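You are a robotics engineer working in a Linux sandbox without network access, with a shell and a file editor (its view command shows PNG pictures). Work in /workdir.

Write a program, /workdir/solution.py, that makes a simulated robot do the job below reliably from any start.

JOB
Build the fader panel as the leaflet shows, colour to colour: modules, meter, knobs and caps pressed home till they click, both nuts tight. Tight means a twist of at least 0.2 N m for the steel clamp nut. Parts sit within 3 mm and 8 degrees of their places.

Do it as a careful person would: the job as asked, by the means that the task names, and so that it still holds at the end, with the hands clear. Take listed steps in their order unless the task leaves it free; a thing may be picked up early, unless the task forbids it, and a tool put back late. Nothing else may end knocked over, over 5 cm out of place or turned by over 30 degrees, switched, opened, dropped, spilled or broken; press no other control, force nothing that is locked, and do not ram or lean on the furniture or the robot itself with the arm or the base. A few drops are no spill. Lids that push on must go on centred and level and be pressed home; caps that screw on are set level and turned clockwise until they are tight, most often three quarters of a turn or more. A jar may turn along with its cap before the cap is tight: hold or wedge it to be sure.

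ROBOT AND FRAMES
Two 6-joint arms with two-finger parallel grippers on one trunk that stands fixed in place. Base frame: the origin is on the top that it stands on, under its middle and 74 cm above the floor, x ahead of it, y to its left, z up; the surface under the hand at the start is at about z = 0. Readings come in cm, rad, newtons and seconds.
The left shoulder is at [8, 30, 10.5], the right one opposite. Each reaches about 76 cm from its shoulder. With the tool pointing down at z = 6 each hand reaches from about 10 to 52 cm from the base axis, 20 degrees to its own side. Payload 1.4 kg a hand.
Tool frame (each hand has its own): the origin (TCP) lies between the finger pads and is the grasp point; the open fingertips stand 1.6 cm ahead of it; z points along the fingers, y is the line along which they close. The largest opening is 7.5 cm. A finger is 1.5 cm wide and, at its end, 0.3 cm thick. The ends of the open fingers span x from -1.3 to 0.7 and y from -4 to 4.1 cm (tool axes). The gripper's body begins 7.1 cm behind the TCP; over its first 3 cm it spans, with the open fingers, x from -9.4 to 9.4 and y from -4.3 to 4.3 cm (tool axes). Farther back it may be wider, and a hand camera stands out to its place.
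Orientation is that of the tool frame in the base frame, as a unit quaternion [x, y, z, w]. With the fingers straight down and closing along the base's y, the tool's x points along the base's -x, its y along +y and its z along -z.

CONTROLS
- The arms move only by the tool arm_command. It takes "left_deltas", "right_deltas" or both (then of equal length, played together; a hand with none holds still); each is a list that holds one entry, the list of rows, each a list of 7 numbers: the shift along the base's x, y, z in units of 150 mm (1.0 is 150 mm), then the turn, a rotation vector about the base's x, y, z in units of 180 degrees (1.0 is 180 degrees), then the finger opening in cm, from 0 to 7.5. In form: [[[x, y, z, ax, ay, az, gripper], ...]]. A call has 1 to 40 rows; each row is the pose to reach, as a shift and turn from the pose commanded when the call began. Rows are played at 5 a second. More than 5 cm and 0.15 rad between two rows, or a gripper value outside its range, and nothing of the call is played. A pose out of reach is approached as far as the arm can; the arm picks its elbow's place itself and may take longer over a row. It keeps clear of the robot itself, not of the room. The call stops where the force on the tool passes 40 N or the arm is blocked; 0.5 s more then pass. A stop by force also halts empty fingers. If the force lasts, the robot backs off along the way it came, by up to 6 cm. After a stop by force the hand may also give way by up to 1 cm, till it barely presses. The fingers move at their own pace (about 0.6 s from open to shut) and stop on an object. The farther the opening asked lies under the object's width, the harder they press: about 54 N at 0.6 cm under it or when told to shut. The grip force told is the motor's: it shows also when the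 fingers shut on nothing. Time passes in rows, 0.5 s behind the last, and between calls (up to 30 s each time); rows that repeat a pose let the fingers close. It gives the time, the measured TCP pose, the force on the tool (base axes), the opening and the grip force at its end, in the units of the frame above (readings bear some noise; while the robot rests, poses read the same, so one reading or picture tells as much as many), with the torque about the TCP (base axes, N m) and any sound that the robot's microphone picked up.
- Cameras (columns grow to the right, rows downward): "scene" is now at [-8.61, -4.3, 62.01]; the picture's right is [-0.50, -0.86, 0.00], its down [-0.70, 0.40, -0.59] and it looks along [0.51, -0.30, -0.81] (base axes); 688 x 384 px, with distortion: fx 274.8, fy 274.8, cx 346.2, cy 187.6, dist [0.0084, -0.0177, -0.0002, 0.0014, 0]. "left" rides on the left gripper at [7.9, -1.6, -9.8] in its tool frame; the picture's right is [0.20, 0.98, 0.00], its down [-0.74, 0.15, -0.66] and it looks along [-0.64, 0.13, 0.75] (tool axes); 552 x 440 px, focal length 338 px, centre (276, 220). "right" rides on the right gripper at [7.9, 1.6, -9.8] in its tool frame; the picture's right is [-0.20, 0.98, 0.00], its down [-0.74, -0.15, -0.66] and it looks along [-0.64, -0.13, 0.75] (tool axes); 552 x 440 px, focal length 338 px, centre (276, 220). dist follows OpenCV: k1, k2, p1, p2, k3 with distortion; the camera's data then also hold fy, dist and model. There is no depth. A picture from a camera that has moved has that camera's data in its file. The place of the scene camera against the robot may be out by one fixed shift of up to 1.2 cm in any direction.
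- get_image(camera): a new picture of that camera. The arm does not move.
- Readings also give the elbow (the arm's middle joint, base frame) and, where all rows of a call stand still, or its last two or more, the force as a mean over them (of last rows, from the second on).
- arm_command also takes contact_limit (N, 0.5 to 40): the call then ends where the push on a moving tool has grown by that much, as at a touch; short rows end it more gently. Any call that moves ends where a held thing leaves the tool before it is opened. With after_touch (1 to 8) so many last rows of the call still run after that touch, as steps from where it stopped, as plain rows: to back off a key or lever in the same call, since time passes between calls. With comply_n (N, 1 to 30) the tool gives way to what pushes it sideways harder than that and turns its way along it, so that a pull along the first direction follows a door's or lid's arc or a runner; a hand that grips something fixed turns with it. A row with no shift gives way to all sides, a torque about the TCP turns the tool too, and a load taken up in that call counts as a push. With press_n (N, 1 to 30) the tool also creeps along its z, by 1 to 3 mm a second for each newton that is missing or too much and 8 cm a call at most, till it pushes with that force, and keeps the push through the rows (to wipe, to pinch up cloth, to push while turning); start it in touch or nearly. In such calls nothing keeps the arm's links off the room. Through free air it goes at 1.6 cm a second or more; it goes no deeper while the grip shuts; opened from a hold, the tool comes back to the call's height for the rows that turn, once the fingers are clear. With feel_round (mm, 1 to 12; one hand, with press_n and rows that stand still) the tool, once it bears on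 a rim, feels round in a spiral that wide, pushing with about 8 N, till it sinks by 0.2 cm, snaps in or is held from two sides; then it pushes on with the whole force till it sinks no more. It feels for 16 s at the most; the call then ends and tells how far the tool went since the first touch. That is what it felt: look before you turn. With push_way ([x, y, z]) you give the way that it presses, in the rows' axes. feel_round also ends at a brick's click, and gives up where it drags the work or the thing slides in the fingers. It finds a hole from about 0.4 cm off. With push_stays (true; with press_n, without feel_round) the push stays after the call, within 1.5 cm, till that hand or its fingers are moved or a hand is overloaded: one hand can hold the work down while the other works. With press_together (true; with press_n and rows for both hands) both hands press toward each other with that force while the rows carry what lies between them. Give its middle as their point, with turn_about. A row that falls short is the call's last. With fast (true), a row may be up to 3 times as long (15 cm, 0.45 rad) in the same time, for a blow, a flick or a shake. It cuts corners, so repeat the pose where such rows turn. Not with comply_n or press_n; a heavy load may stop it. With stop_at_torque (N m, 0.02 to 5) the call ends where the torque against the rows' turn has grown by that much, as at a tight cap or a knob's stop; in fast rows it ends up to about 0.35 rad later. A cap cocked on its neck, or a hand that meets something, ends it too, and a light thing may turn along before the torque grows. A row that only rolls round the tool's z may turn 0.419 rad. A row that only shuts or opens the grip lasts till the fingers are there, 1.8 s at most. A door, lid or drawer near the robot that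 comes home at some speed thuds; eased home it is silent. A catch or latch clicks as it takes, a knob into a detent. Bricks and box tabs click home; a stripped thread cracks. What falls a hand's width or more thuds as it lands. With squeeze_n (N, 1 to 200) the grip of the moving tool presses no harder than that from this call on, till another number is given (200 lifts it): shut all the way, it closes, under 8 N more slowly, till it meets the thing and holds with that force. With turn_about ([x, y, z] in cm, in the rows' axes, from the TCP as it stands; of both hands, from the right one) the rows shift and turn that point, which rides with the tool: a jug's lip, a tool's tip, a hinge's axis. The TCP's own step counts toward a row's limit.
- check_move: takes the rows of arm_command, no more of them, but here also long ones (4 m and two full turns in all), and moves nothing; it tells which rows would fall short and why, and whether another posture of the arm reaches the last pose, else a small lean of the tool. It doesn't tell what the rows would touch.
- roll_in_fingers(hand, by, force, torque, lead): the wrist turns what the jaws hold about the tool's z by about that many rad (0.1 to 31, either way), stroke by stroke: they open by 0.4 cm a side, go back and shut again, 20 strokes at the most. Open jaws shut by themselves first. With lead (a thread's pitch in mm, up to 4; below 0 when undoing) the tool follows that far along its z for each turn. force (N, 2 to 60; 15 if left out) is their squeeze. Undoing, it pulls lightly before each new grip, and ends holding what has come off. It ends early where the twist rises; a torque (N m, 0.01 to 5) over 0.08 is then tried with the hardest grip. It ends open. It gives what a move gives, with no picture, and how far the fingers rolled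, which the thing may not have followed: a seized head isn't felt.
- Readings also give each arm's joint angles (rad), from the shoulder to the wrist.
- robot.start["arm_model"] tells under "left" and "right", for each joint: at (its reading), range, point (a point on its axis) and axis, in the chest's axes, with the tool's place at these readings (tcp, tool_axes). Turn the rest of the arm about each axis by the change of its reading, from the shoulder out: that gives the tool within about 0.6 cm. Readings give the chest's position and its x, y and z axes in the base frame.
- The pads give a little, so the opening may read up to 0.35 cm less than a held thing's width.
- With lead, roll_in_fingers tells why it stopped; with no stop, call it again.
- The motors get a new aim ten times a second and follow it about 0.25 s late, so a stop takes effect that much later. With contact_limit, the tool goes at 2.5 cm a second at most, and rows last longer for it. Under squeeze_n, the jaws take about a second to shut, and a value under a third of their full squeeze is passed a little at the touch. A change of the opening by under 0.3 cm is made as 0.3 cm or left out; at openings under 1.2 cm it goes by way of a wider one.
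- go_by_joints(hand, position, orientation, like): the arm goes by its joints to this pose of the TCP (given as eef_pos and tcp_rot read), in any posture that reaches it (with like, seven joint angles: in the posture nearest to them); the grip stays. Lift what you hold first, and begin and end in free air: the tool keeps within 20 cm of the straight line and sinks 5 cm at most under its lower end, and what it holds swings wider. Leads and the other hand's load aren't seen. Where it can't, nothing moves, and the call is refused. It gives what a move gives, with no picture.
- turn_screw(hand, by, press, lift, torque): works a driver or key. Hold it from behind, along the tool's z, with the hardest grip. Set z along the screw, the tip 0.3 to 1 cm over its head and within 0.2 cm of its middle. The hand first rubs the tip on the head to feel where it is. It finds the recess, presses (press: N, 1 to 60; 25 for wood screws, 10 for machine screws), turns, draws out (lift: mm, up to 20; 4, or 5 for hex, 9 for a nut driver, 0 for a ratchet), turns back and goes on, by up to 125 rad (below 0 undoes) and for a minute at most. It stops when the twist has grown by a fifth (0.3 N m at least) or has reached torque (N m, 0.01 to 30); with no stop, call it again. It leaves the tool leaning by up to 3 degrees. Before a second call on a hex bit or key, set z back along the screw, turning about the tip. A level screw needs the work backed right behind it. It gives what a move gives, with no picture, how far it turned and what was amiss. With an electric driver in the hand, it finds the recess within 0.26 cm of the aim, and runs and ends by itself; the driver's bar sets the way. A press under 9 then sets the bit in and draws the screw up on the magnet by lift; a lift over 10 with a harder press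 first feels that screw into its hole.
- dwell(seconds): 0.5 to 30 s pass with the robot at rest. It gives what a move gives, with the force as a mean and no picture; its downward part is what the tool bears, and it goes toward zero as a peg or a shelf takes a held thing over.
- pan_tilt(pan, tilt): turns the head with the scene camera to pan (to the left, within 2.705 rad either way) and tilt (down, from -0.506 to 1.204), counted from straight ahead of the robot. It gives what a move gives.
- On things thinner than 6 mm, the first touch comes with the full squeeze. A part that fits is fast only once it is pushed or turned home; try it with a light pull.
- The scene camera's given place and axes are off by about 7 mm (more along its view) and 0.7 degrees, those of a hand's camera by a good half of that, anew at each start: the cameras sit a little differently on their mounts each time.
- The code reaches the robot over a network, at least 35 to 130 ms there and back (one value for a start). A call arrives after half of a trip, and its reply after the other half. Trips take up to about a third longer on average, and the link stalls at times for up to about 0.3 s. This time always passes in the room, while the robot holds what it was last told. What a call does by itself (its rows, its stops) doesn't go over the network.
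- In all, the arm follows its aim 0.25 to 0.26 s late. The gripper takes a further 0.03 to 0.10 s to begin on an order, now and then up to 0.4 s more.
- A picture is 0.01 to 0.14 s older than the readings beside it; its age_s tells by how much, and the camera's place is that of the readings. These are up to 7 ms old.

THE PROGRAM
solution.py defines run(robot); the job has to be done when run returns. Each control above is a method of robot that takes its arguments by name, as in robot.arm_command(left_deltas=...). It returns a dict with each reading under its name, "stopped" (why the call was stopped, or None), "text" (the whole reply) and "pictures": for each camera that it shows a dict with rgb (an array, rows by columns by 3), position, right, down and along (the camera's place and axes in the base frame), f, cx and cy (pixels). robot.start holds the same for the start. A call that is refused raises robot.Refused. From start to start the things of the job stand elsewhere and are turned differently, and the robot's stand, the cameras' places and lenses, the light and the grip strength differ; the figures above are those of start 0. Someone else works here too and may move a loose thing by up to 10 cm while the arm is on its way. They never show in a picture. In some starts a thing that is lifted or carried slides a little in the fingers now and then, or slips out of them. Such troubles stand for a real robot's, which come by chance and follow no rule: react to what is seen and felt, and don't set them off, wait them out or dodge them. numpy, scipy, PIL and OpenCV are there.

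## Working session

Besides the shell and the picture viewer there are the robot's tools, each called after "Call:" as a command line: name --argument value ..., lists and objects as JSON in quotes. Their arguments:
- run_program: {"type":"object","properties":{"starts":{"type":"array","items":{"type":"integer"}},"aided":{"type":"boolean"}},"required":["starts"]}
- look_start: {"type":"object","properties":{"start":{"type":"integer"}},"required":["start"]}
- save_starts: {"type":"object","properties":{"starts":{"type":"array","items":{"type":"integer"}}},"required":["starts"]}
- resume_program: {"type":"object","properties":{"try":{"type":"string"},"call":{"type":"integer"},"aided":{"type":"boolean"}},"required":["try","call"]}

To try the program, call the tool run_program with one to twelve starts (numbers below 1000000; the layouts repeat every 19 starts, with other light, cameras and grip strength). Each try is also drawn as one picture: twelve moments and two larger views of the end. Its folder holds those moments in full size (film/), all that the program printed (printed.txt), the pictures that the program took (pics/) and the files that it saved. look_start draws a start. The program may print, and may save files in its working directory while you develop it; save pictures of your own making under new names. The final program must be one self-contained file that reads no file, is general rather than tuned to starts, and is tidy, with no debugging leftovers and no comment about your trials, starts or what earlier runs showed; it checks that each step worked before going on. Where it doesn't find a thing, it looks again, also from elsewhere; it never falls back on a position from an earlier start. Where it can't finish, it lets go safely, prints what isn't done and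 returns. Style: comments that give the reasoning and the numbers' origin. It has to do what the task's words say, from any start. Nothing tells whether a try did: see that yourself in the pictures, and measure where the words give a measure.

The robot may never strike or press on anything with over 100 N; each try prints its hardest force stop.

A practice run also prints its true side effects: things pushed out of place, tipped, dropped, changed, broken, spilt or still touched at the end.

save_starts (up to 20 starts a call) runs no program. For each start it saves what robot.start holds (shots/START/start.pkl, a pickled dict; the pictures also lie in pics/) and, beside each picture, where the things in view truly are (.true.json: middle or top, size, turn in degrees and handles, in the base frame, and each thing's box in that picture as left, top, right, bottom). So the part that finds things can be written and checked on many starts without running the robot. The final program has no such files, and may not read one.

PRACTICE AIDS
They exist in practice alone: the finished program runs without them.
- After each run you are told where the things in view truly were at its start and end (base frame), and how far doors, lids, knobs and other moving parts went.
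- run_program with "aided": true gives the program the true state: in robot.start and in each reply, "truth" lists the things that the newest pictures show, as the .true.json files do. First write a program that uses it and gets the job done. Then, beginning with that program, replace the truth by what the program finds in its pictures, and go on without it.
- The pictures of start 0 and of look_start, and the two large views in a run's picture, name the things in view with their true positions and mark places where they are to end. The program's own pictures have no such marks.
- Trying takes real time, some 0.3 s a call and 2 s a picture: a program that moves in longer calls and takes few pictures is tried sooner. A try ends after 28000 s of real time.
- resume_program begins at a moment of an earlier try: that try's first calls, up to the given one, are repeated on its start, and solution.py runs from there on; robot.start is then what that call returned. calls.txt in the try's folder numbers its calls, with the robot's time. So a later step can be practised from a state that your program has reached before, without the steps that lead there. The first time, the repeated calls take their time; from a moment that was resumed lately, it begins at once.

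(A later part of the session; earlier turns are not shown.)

```bash
cd /workdir && wc -l src/*.py dev/*.py && cat solution.py && cat dev/resume.txt
```

```text
left arm: J1,J6 sign -1 (heading=-q1); right arm +1: use chain.sign
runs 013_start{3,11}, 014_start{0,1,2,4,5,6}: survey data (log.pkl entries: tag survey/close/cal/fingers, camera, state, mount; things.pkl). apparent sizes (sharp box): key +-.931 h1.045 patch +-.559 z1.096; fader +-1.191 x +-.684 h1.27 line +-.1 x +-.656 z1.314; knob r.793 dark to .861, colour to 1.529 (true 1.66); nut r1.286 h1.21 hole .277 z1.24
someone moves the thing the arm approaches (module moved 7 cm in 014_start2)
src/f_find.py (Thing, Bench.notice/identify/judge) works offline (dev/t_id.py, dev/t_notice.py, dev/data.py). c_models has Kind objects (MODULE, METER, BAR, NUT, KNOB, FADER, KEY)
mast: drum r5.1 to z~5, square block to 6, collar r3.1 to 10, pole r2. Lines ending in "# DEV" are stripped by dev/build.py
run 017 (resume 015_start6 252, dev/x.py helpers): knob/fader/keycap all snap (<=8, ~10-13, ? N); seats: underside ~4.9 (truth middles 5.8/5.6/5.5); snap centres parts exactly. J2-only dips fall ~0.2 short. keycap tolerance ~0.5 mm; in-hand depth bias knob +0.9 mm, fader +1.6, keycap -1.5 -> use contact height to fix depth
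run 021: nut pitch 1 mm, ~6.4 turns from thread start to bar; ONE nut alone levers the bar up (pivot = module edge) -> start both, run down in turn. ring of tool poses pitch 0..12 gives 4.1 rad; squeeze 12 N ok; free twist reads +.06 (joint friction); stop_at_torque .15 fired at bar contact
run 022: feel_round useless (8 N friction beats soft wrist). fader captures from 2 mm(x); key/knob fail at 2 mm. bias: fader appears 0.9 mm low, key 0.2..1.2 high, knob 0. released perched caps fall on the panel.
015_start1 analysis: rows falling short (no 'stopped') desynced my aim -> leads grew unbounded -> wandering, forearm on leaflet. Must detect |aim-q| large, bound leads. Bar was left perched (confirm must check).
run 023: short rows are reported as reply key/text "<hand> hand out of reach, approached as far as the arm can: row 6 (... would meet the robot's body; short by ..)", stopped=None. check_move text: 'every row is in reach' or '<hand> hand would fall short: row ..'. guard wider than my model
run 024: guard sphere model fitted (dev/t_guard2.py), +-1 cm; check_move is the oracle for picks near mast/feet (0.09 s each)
   106 src/a_geometry.py
   384 src/b_vision.py
   222 src/c_models.py
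   373 src/d_arm.py
   166 src/e_space.py
   428 src/f_find.py
   230 src/g_grasp.py
   348 src/h_look.py
   118 src/i_hands.py
   325 src/j_job.py
    28 dev/armfit.py
    27 dev/armfit2.py
    43 dev/ba0.py
    38 dev/ba_b.py
    45 dev/ba_c.py
    32 dev/ba_f.py
    57 dev/ba_m.py
    27 dev/ba_n.py
    32 dev/ba_p.py
    30 dev/ba_s.py
    43 dev/base.py
    16 dev/crops.py
    11 dev/data.py
    68 dev/drive.py
    82 dev/exp.py
    11 dev/fkres.py
    30 dev/kin.py
    66 dev/kin2.py
    18 dev/m1.py
    15 dev/mont.py
    21 dev/probe.py
    13 dev/show.py
    10 dev/step.py
    19 dev/step2.py
    82 dev/survey_exp.py
    14 dev/t_bar.py
     9 dev/t_console.py
    27 dev/t_guard.py
    20 dev/t_guard2.py
    32 dev/t_id.py
    22 dev/t_moves.py
    19 dev/t_notice.py
    24 dev/t_plan.py
    52 dev/tools.py
    18 dev/top.py
    18 dev/tri.py
    25 dev/tri2.py
    35 dev/v.py
    12 dev/vb.py
    34 dev/x.py
    22 dev/x1.py
    21 dev/x2.py
    39 dev/x3.py
    18 dev/x4.py
    13 dev/zoom.py
    14 dev/zoomt.py
  4052 total
import os; os.environ['OPENBLAS_NUM_THREADS']='1'
import sys; sys.path[:0]=['/workdir/dev','/workdir/src']
from drive import run
015_start6 252
```

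```bash
cd /workdir && cat src/i_hands.py
```

```text
from h_look import *

# ---------------------------------------------------------------------------
# Taking parts and laying them down.
# ---------------------------------------------------------------------------


class Hands(Scout):
    HOVER = 3.0  # the last look at a part is from this far above the grip

    def __init__(self, robot):
        super().__init__(robot)
        self.farther = {}  # for each hand and kind, the corrections of the parts that went home

    def approach(self, kind, colour, home):
        """Brings a hand over a part, until the look from there confirms the plan."""
        arm, picture = None, None
        for _ in range(8):
            thing = self.find(kind, colour)
            move = self.planner.plan(thing, home)
            say(' plan', thing, thing.middle, round(np.degrees(np.arccos(np.clip(thing.pose[2, 2], -1, 1)))), round(thing.doubt, 2), thing.sure, move and (move.arm.hand, move.direct, round(move.cost, 1), round(np.degrees(np.arccos(-move.pick[2, 2]))), move.opening))  # DEV
            fresh = picture in thing.views[:1]
            if move is None or fresh and not thing.sure:
                arm, picture = None, self.inspect(thing.middle, thing.views)
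                continue
            q = move.arm.reaches(shifted(move.pick, -self.HOVER * move.down), 0.03)
            q = raised(move.arm, move.arm.model.readings(move.pick), self.HOVER) if q is None else q
            shift, twist = np.linalg.norm(gap(move.arm.tool, move.arm.model.tool(q)).reshape(2, 3), axis=1)
            if fresh and arm is move.arm and shift < 1.5 and twist < 0.35:
                return thing, move
            arm = move.arm
            arm.grip = move.opening
            self.travel(arm, q)
            picture = self.study(arm)
        raise Trouble(f"no sure way to take the {thing}")

    def take(self, kind, colour, home):
        thing, move = self.approach(kind, colour, home)
        arm = move.arm
        arm.grip = move.opening
        self.glide(arm, shifted(move.pick, -2.0 * move.down), move.pick)
        arm.settle(move.pick, (0.15, 0.15, 0.1), 1.5 * DEG, tries=3)
        say(' at pick', gap(move.pick, arm.tool)[:3], arm.force)  # DEV
        self.bench.forget(thing)
        if np.linalg.norm(gap(move.pick, arm.tool)[:3]) < 0.5:
            hold = inverse(arm.tool) @ thing.pose
            arm.set_grip(0, squeeze_n=200)
            say(' gripped', arm.opening, move.width)  # DEV
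            # The pads give by about a millimetre.
            if abs(arm.opening - move.width + 0.08) < 0.3:
                arm.load = Load(thing, hold, move, np.median(self.farther.get((arm.hand, kind), [0.0])))
                self.rise(arm, self.HOVER)
                self.watch(arm)
                return arm
        self.let_go(arm, move.opening)
        self.bench.leads.append((thing.middle, colour or kind))
        raise Trouble(f"the fingers didn't get the {thing} as planned")

    def watch(self, arm, pressing=False):
        """A look that has to show the load in the fingers."""
        self.verify(arm)
        picture = self.look(arm, pressing)
        if not picture.shows_load:
            raise Trouble(f"the {arm.load.thing} isn't seen in the fingers")
        return picture

    def let_go(self, arm, opening):
        arm.load = None
        arm.relax()
        arm.set_grip(opening)
        self.rise(arm, self.HOVER)

    def lay_down(self, arm, home):
        """Lays the load on a free place, turned as far upright as the hand can."""
        load = arm.load
        for _ in range(4):
            found = self.planner.set_down(arm, load.thing, inverse(load.hold), load.width, home)
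            if found is None:
                break
            T = found[1] @ load.hold
            self.travel(arm, raised(arm, arm.model.readings(found[1]), self.HOVER))
            self.study(arm)
            moved = np.linalg.norm(gap(T, found[1] @ load.hold).reshape(2, 3), axis=1) > (0.4, 0.1)
            if not moved.any() and Obstacles(self.bench.solids()).clearance(apply(T, load.thing.kind.points)) > 0.8:
                say(' lay down at', apply(T, load.thing.kind.middle), round(np.degrees(np.arccos(np.clip(T[2, 2], -1, 1)))), round(found[0], 1))  # DEV
                return self.release_at(arm, T @ inverse(load.hold))
        self.put_back(arm)

    def put_back(self, arm):
        """Returns the load to where it was taken from."""
        load, goal = arm.load, arm.load.origin.pick
        self.travel(arm, raised(arm, arm.model.readings(goal), self.HOVER))
        sunk = load.thing.level - apply(goal, load.points)[:, 2].min()
        say(' put back', sunk)  # DEV
        self.release_at(arm, shifted(goal, max(sunk, 0) * EZ))

    def release_at(self, arm, goal):
        load = arm.load
        kind, T = load.thing.kind, goal @ load.hold
        # Commanded 2 mm too deep, the soft arm sets it down with about 2 N.
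        self.glide(arm, shifted(goal, 1.5 * EZ), shifted(goal, -0.2 * EZ), free=False)
        self.let_go(arm, load.width + RELEASE + 0.6)
        R = righted(T[:3, :3])
        lying = Thing(kind, load.thing.colour, pose(apply(T, kind.middle) - R @ kind.middle, R))
        lying.pose = lying.rested()
        self.bench.things.append(lying)
        self.study(arm)

    def free_hands(self, home):
        """After trouble: gets whatever is held safely out of the fingers."""
        for arm in self.arms:
            for way in (lambda: self.lay_down(arm, home), lambda: self.put_back(arm), lambda: self.put_back(arm)):
                if arm.load:
                    try:
                        way()
                    except Trouble as trouble:
                        say('TROUBLE in freeing', trouble)  # DEV
                        continue
```

```bash
cd /workdir && cat src/j_job.py
```

```text
from i_hands import *

# ---------------------------------------------------------------------------
# Putting the parts in.
# ---------------------------------------------------------------------------


class Fitter(Hands):
    # Where a part is aimed at each try, in units of its play: later tries search round the best guess.
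    SEARCH = [np.zeros(3)] * 4 + [(1 + k / 8) * rotation(2.4 * k * EZ)[0] for k in range(12)]
    PRESSES = (13, 20, 27, 33)  # N: push fits take up to about 25, and a call stops at 40

    def aim(self, arm, T):
        """Brings the load just above T, by the pictures. Returns its height over it."""
        load, kind = arm.load, arm.load.thing.kind
        reach = np.abs(kind.feet).max(axis=0) + 1e-6
        twist = np.minimum(np.array([0.1 / reach[1], 0.1 / reach[0], 0.7 * kind.play / reach.max()]), 1.3 * DEG)
        for attempt in range(8):
            self.watch(arm)
            point = load.hold[:3, 3]
            height = (arm.tool @ load.hold)[2, 3] - T[2, 3]
            landing = arm.model.tool(arm.lowered(arm.here, point, height)) @ load.hold
            miss = max(np.linalg.norm((apply(landing, kind.feet) - apply(T, kind.feet))[:, :2], axis=1).max() / kind.play,
                       np.abs(gap(T, landing)[3:5] / twist[:2]).max() / 1.8)
            say('  aim', round(miss, 1), round(height, 2), gap(T, landing)[:2], gap(T, landing)[3:] / DEG)  # DEV
            # The joints stick and slip by about a millimetre, so the wish for precision is eased by and by.
            if 0.05 < height < 0.8 and miss < 1 + 0.15 * attempt or attempt == 7:
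                return height
            q = arm.reaches(T @ inverse(load.hold), 0.015)
            if q is None:
                raise Trouble(f"the {load.thing} sits too badly in the fingers")
            goal = arm.model.tool(arm.lowered(q, point, -np.clip(height, 0.3, 0.5)))
            if np.linalg.norm(gap(arm.tool, goal)[:3]) > 1.0:
                self.glide(arm, goal)
            arm.settle(goal, (0.8 * kind.play, 0.8 * kind.play, 0.2), twist, point, tries=3)

    def gauge(self, arm):
        """The picture and pose of a load that bears on something, and the height of its highest foot."""
        drift = arm.model.drift
        picture = self.watch(arm, pressing=True)
        T, arm.model.drift = arm.tool @ arm.load.hold, drift
        return picture, T, apply(T, arm.load.thing.kind.feet)[:, 2].max()

    def push(self, arm, T, force):
        """Pushes the load, which is about at T, straight down."""
        q = arm.model.readings(T @ inverse(arm.load.hold))
        arm.command([arm.pushing(arm.here if q is None else q, arm.load.hold[:3, 3], force)], free=False)

    def enter(self, arm, brim, height):
        """Lowers the load on its recess or post. False if it stays on top."""
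        load, kind = arm.load, arm.load.thing.kind
        # Commanded 7 mm past the brim, the arm presses with about 5 N if the part doesn't go in.
        arm.follow([arm.lowered(arm.here, load.hold[:3, 3], share * (height + 0.7)) for share in (0.5, 1)], free=False)
        picture, T, top = self.gauge(arm)
        say(' ## dip', kind.name, gap(brim, T)[:3], round(top - kind.brim, 2), gap(brim, T)[3:] / DEG, arm.force, round(load.farther, 2))  # DEV
        if kind.small and top > kind.brim - 0.25 and np.linalg.norm(gap(brim, T)[:2]) < 2 * kind.play:
            self.push(arm, brim, 12)
            picture, T, top = self.gauge(arm)
            say(' ## firm', kind.name, gap(brim, T)[:3], round(top - kind.brim, 2), gap(brim, T)[3:] / DEG, arm.force)  # DEV
        if top < kind.brim - 0.25:
            return True
        if kind.small and picture.anchored:
            load.touches(picture, T, kind.brim)
        return False

    def slide_home(self, arm, target, clicks):
        """Takes a load that has entered all the way down. False if it sticks or doesn't click."""
        load, kind = arm.load, arm.load.thing.kind
        end = shifted(target, THREAD * EZ) if kind is NUT else target
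        if kind not in CAPS:
            arm.follow(arm.line(shifted(end, -0.15 * EZ) @ inverse(load.hold), 0.6) or [arm.here], free=False)
            self.push(arm, end, 4)
            _, T, top = self.gauge(arm)
            say(' ## slid', kind.name, gap(end, T)[:3], round(top - end[2, 3], 2), gap(end, T)[3:] / DEG, arm.force)  # DEV
            # The catch of a push fit begins 2 mm above its seat.
            if top > end[2, 3] + (0.3 if kind in (BAR, NUT) else 0.6):
                return False
        if kind not in (BAR, NUT):
            for force in self.PRESSES:
                if arm.clicks == clicks and not arm.reply["stopped"]:
                    self.push(arm, target, force)
                    say('  press', force, arm.force)  # DEV
            if not arm.aim_known:
                arm.relax()
            self.push(arm, target, 1)
            picture, T, top = self.gauge(arm)
            say(' ## home', kind.name, arm.hand, gap(target, T)[:3], round(top - kind.seat, 2), gap(target, T)[3:] / DEG, 'cam', picture.camera[:3, :3].T @ gap(target, T)[:3], round(load.farther, 2))  # DEV
            if arm.clicks == clicks or top > kind.seat + 0.35:
                return False
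            if kind.small and picture.anchored:
                load.touches(picture, T, kind.seat)
                self.farther.setdefault((arm.hand, kind), []).append(load.farther)
        return True

    def put_in(self, arm, target):
        load = arm.load
        thing, kind = load.thing, load.thing.kind
        brim = shifted(target, (kind.brim - kind.seat) * EZ)
        self.travel(arm, raised(arm, arm.model.readings(brim @ inverse(load.hold)), 1.2))
        obstacles, stuck = self.planner.obstacles(), 0
        for offset in self.SEARCH:
            height = self.aim(arm, shifted(brim, kind.play * offset))
            if stuck == 3 or not obstacles.admit(shifted(target, 0.3 * EZ) @ inverse(load.hold), arm.opening + 0.4, 0):
                break
            above, clicks = arm.lowered(arm.here, load.hold[:3, 3], height - 0.45), arm.clicks
            if self.enter(arm, brim, height):
                if self.slide_home(arm, target, clicks):
                    self.let_go(arm, load.width + RELEASE)
                    return self.confirm(arm, thing, shifted(target, THREAD * EZ) if kind is NUT else target)
                stuck += 1
                arm.follow(arm.line(arm.model.tool(above), 0.6) or [above], free=False)
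            else:
                arm.follow([above], free=False)
        raise Trouble(f"the {thing} doesn't go in")

    def confirm(self, arm, thing, target):
        """Checks that a part has stayed in its place after the fingers have left."""
        bench = self.bench
        for again in (False, True):
            if again:
                arm = self.view(apply(target, thing.kind.mark), [picture])
            picture = self.look(arm)
            T = inverse(picture.camera) @ target
            fit = best_fit(picture, thing.shape, T, spread(T, (0.05, 0.05, 0.2), 1.0 * DEG), bench.screens(picture), tries=2)
            miss = gap(target, picture.camera @ fit.T)
            say(' confirm', thing, round(fit.support, 2), fit.count, miss[:3], miss[3:] / DEG)  # DEV
            if fit.support > 0.4 and np.abs(miss[:3]).max() < 0.35:
                bench.seat(thing, target)
                return thing
        bench.leads.append((apply(target, thing.kind.middle), thing.colour or thing.kind))
        raise Trouble(f"the {thing} hasn't stayed in its place")


# ---------------------------------------------------------------------------
# The nuts.
# ---------------------------------------------------------------------------

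THREAD = 0.6  # a nut slides down its stud until it is this far above the bar
LEAD = 0.1 / (2 * np.pi)  # and then sinks by this much per rad


class Screwing:
    """A nut on its stud, and the stroke with which an arm turns it: readings, clockwise round its axis."""

    STEPS = 48  # to a full turn
    PAD = np.array([0.05, 0, 1.0])  # the point between the pads that is on the nut's axis
    WIDE = 4.6  # the opening that clears the nut on the quick way back
    TIGHT = 0.36  # N m as read: 0.2 is asked for, and the joints' friction reads as about 0.06

    def __init__(self, job, nut, arm):
        self.job, self.nut, self.heights, self.turned = job, nut, [THREAD], 0.0
        self.seat = pose((*nut.pose[:2, 3], NUT.seat), nut.pose[:3, :3])
        obstacles, best = job.planner.obstacles(nut), -np.inf
        for other, pitch in itertools.product(job.arms, PITCHES[2:-2]):
            R = turned(tool_pose(np.zeros(3), 0, pitch)[:3, :3], self.STEPS)[::-1]
            poses = pose(self.seat[:3, 3] + 1.05 * EZ - R @ self.PAD, R)
            readings = other.model.rough_readings(poses)
            good = other.chain.leeway(readings) > 0.07
            good[good] = [obstacles.room(other, q, self.WIDE) > 0.1 for q in readings[good]]
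            runs = np.cumprod([np.roll(good, -k) for k in range(self.STEPS)], axis=0).sum(axis=0)
            merit = runs.max() - abs(pitch) / (4 * DEG) + 4 * (other is arm)
            if runs.max() > 4 and merit > best:
                best, self.arm, self.poses = merit, other, np.roll(poses, -np.argmax(runs), axis=0)[:runs.max()]
        if best == -np.inf:
            raise Trouble("no room to turn the nut")
        say(' ring', self.arm.hand, len(self.poses), round(np.degrees(np.arccos(-self.poses[0][2, 2]))))  # DEV

    @property
    def height(self):
        """Over the bar. One picture tells it to a millimetre, so the last five are carried on by the turns."""
        return float(np.median(self.heights[-5:]))

    def path(self, poses, depth=0.0):
        # The last picture's correction holds for one roll of the hand only.
        self.arm.model.drift = np.eye(4)
        return [self.arm.chain.within(self.arm.model.readings(shifted(T, -depth * EZ)), 0.04) for T in poses]

    @property
    def progress(self):
        """The step of the stroke that the hand is at."""
        return int(np.argmax(np.einsum("nij,ij->n", self.poses[:, :3, :3], self.arm.tool[:3, :3])))

    def measure(self):
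        picture = self.job.look(self.arm)
        T = inverse(picture.camera) @ self.nut.pose
        fit = best_fit(picture, self.nut.shape, T, spread(T, (0.04, 0.04, 0.25), 1 * DEG), tries=2)
        if fit.support > 0.5 and picture.anchored:
            self.heights.append((picture.camera @ fit.T)[2, 3] - NUT.seat)
        say('  nut', round(fit.support, 2), round(self.heights[-1], 2), round(self.height, 2), 'turns', round(self.turned / 2 / np.pi, 2))  # DEV
        self.job.bench.seat(self.nut, shifted(self.seat, max(self.height, 0) * EZ))

    def go_round(self, step):
        """Opens the fingers and brings them to a step of the stroke."""
        arm, job = self.arm, self.job
        if np.linalg.norm(apply(arm.tool, self.PAD) - self.seat[:3, 3] - EZ) > 1.5:
            arm.grip = self.WIDE
            job.travel(arm, raised(arm, self.path(self.poses[step:step + 1])[0], 2.5))
            job.glide(arm, self.poses[step])
        else:
            arm.set_grip(self.WIDE)
            way = np.linspace(self.progress, step, abs(step - self.progress) // 3 + 2).round().astype(int)
            arm.follow(self.path(self.poses[way[1:]]), free=False, fast=True)
            job.verify(arm)

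    def grip(self, force):
        self.arm.set_grip(0, squeeze_n=force)
        if abs(self.arm.opening - 2.45) > 0.35:
            raise Trouble("the fingers aren't on the nut")

    def stroke(self, first=0, last=None, depth=0.0, **options):
        """Turns the gripped nut. True if the twist stopped that."""
        arm, last = self.arm, len(self.poses) - 1 if last is None else last
        way = np.linspace(first, last, abs(last - first) // (3 if "fast" in options else 1) + 1).round().astype(int)
        arm.follow(self.path(self.poses[way], depth), free=False, **options)
        angle = (self.progress - first) * 2 * np.pi / self.STEPS
        self.turned += angle
        self.heights = [height - LEAD * angle for height in self.heights]
        say('  stroke', self.progress, arm.reply[arm.hand + '_wrist_torque'], arm.force, arm.opening)  # DEV
        if "torque" in str(arm.reply["stopped"]):
            return True
        self.job.verify(arm)
        return False

    def run_down(self, height):
        """Turns the nut with a light grip, which slips before it can strain anything, down to a height
        or until it bears."""
        for _ in range(12 * self.STEPS // len(self.poses)):
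            self.go_round(0)
            self.measure()
            if self.height < height:
                return
            self.grip(12)
            # While the thread has yet to take, the nut is pushed down with about 3 N.
            options = dict(fast=True) if 0.28 < self.height < THREAD - 0.05 else dict(stop_at_torque=0.15)
            if self.stroke(depth=0.3 * (self.height > THREAD - 0.1), **options) and self.height < 0.3:
                return
        raise Trouble("the nut doesn't go down")

    def tighten(self):
        """Twists harder and harder until the nut stands the full twist without turning on."""
        arm = self.arm
        for _ in range(5):
            self.go_round(len(self.poses) // 4)
            arm.settle(self.poses[len(self.poses) // 4], 0.2, 3 * DEG, tries=2)
            self.grip(200)
            # Rows of 0.03 rad, so that the late stop adds little to the twist.
            ends = self.path(self.poses[self.progress:self.progress + 10])
            arm.follow([q for a, b in zip(ends, ends[1:]) for q in np.linspace(a, b, 5)[1:]], free=False, stop_at_torque=0.25)
            say('  slow', self.progress, arm.reply[arm.hand + '_wrist_torque'], arm.force)  # DEV
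            if not arm.reply["stopped"]:
                continue
            arm.relax()
            rest = arm.here
            for twist in (0.25, 0.35, 0.45, 0.55):
                arm.command([arm.pushing(rest, self.PAD, 0, twist)] * 3, free=False)
                read = arm.reply[arm.hand + "_wrist_torque"][2]
                say('  twist', twist, arm.reply[arm.hand + '_wrist_torque'], arm.force, round(yaw_of(arm.tool @ inverse(arm.model.tool(rest))), 3))  # DEV
                if read >= self.TIGHT:
                    return
        raise Trouble("the nut doesn't get tight")

    def leave(self):
        self.job.let_go(self.arm, self.WIDE)


# ---------------------------------------------------------------------------
# The job.
# ---------------------------------------------------------------------------


class Job(Fitter):
    def __init__(self, robot):
        super().__init__(robot)
        self.done, self.nuts, self.tight = set(), [], False

    def install(self, kind, colour, home):
        """Fetches a part and puts it in; one that lies badly is first laid down better."""
        troubles = 0
        for _ in range(12):
            try:
                arm = self.take(kind, colour, home)
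                target = self.planner.way_home(arm, home) if arm.load.origin.direct else None
                if target is not None:
                    return self.put_in(arm, target), arm
                self.lay_down(arm, home)
            except Trouble as trouble:
                say('TROUBLE', trouble)  # DEV
                self.free_hands(home)
                troubles += 1
                if troubles == 5:
                    break
        return None, None

    def clamp(self):
        """Tightens the nuts in turn. One alone would lever the bar up over the modules' edge."""
        for screwing, run in zip((self.nuts[::-1] * 2), (True, True, False, False)):
            self.robot.snapshot(self, 'clamp')  # DEV
            if run:
                screwing.run_down(-0.3)
            screwing.tighten()
            screwing.leave()
        self.tight = True

    def work(self):
        if self.bench is None:  # DEV
            self.survey()
        for step in STEPS:
            for part in step * 2:
                kind, colour, x, y = part
                if part not in self.done:
                    self.robot.snapshot(self, f'{colour} {kind.name}')  # DEV
                    thing, arm = self.install(kind, colour, self.bench.console @ flat_pose(x, y, kind.seat))
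                    if thing:
                        self.done.add(part)
                    if thing and kind is NUT:
                        self.nuts.append(Screwing(self, thing, arm))
                        self.robot.snapshot(self, 'screw')  # DEV
                        self.nuts[-1].run_down(0.3)
                        if len(self.nuts) == 1:
                            self.nuts[-1].leave()
            if kind is NUT and not self.tight:
                self.clamp()
        for arm in self.arms:
            if not arm.parked:
                self.park(arm)
```

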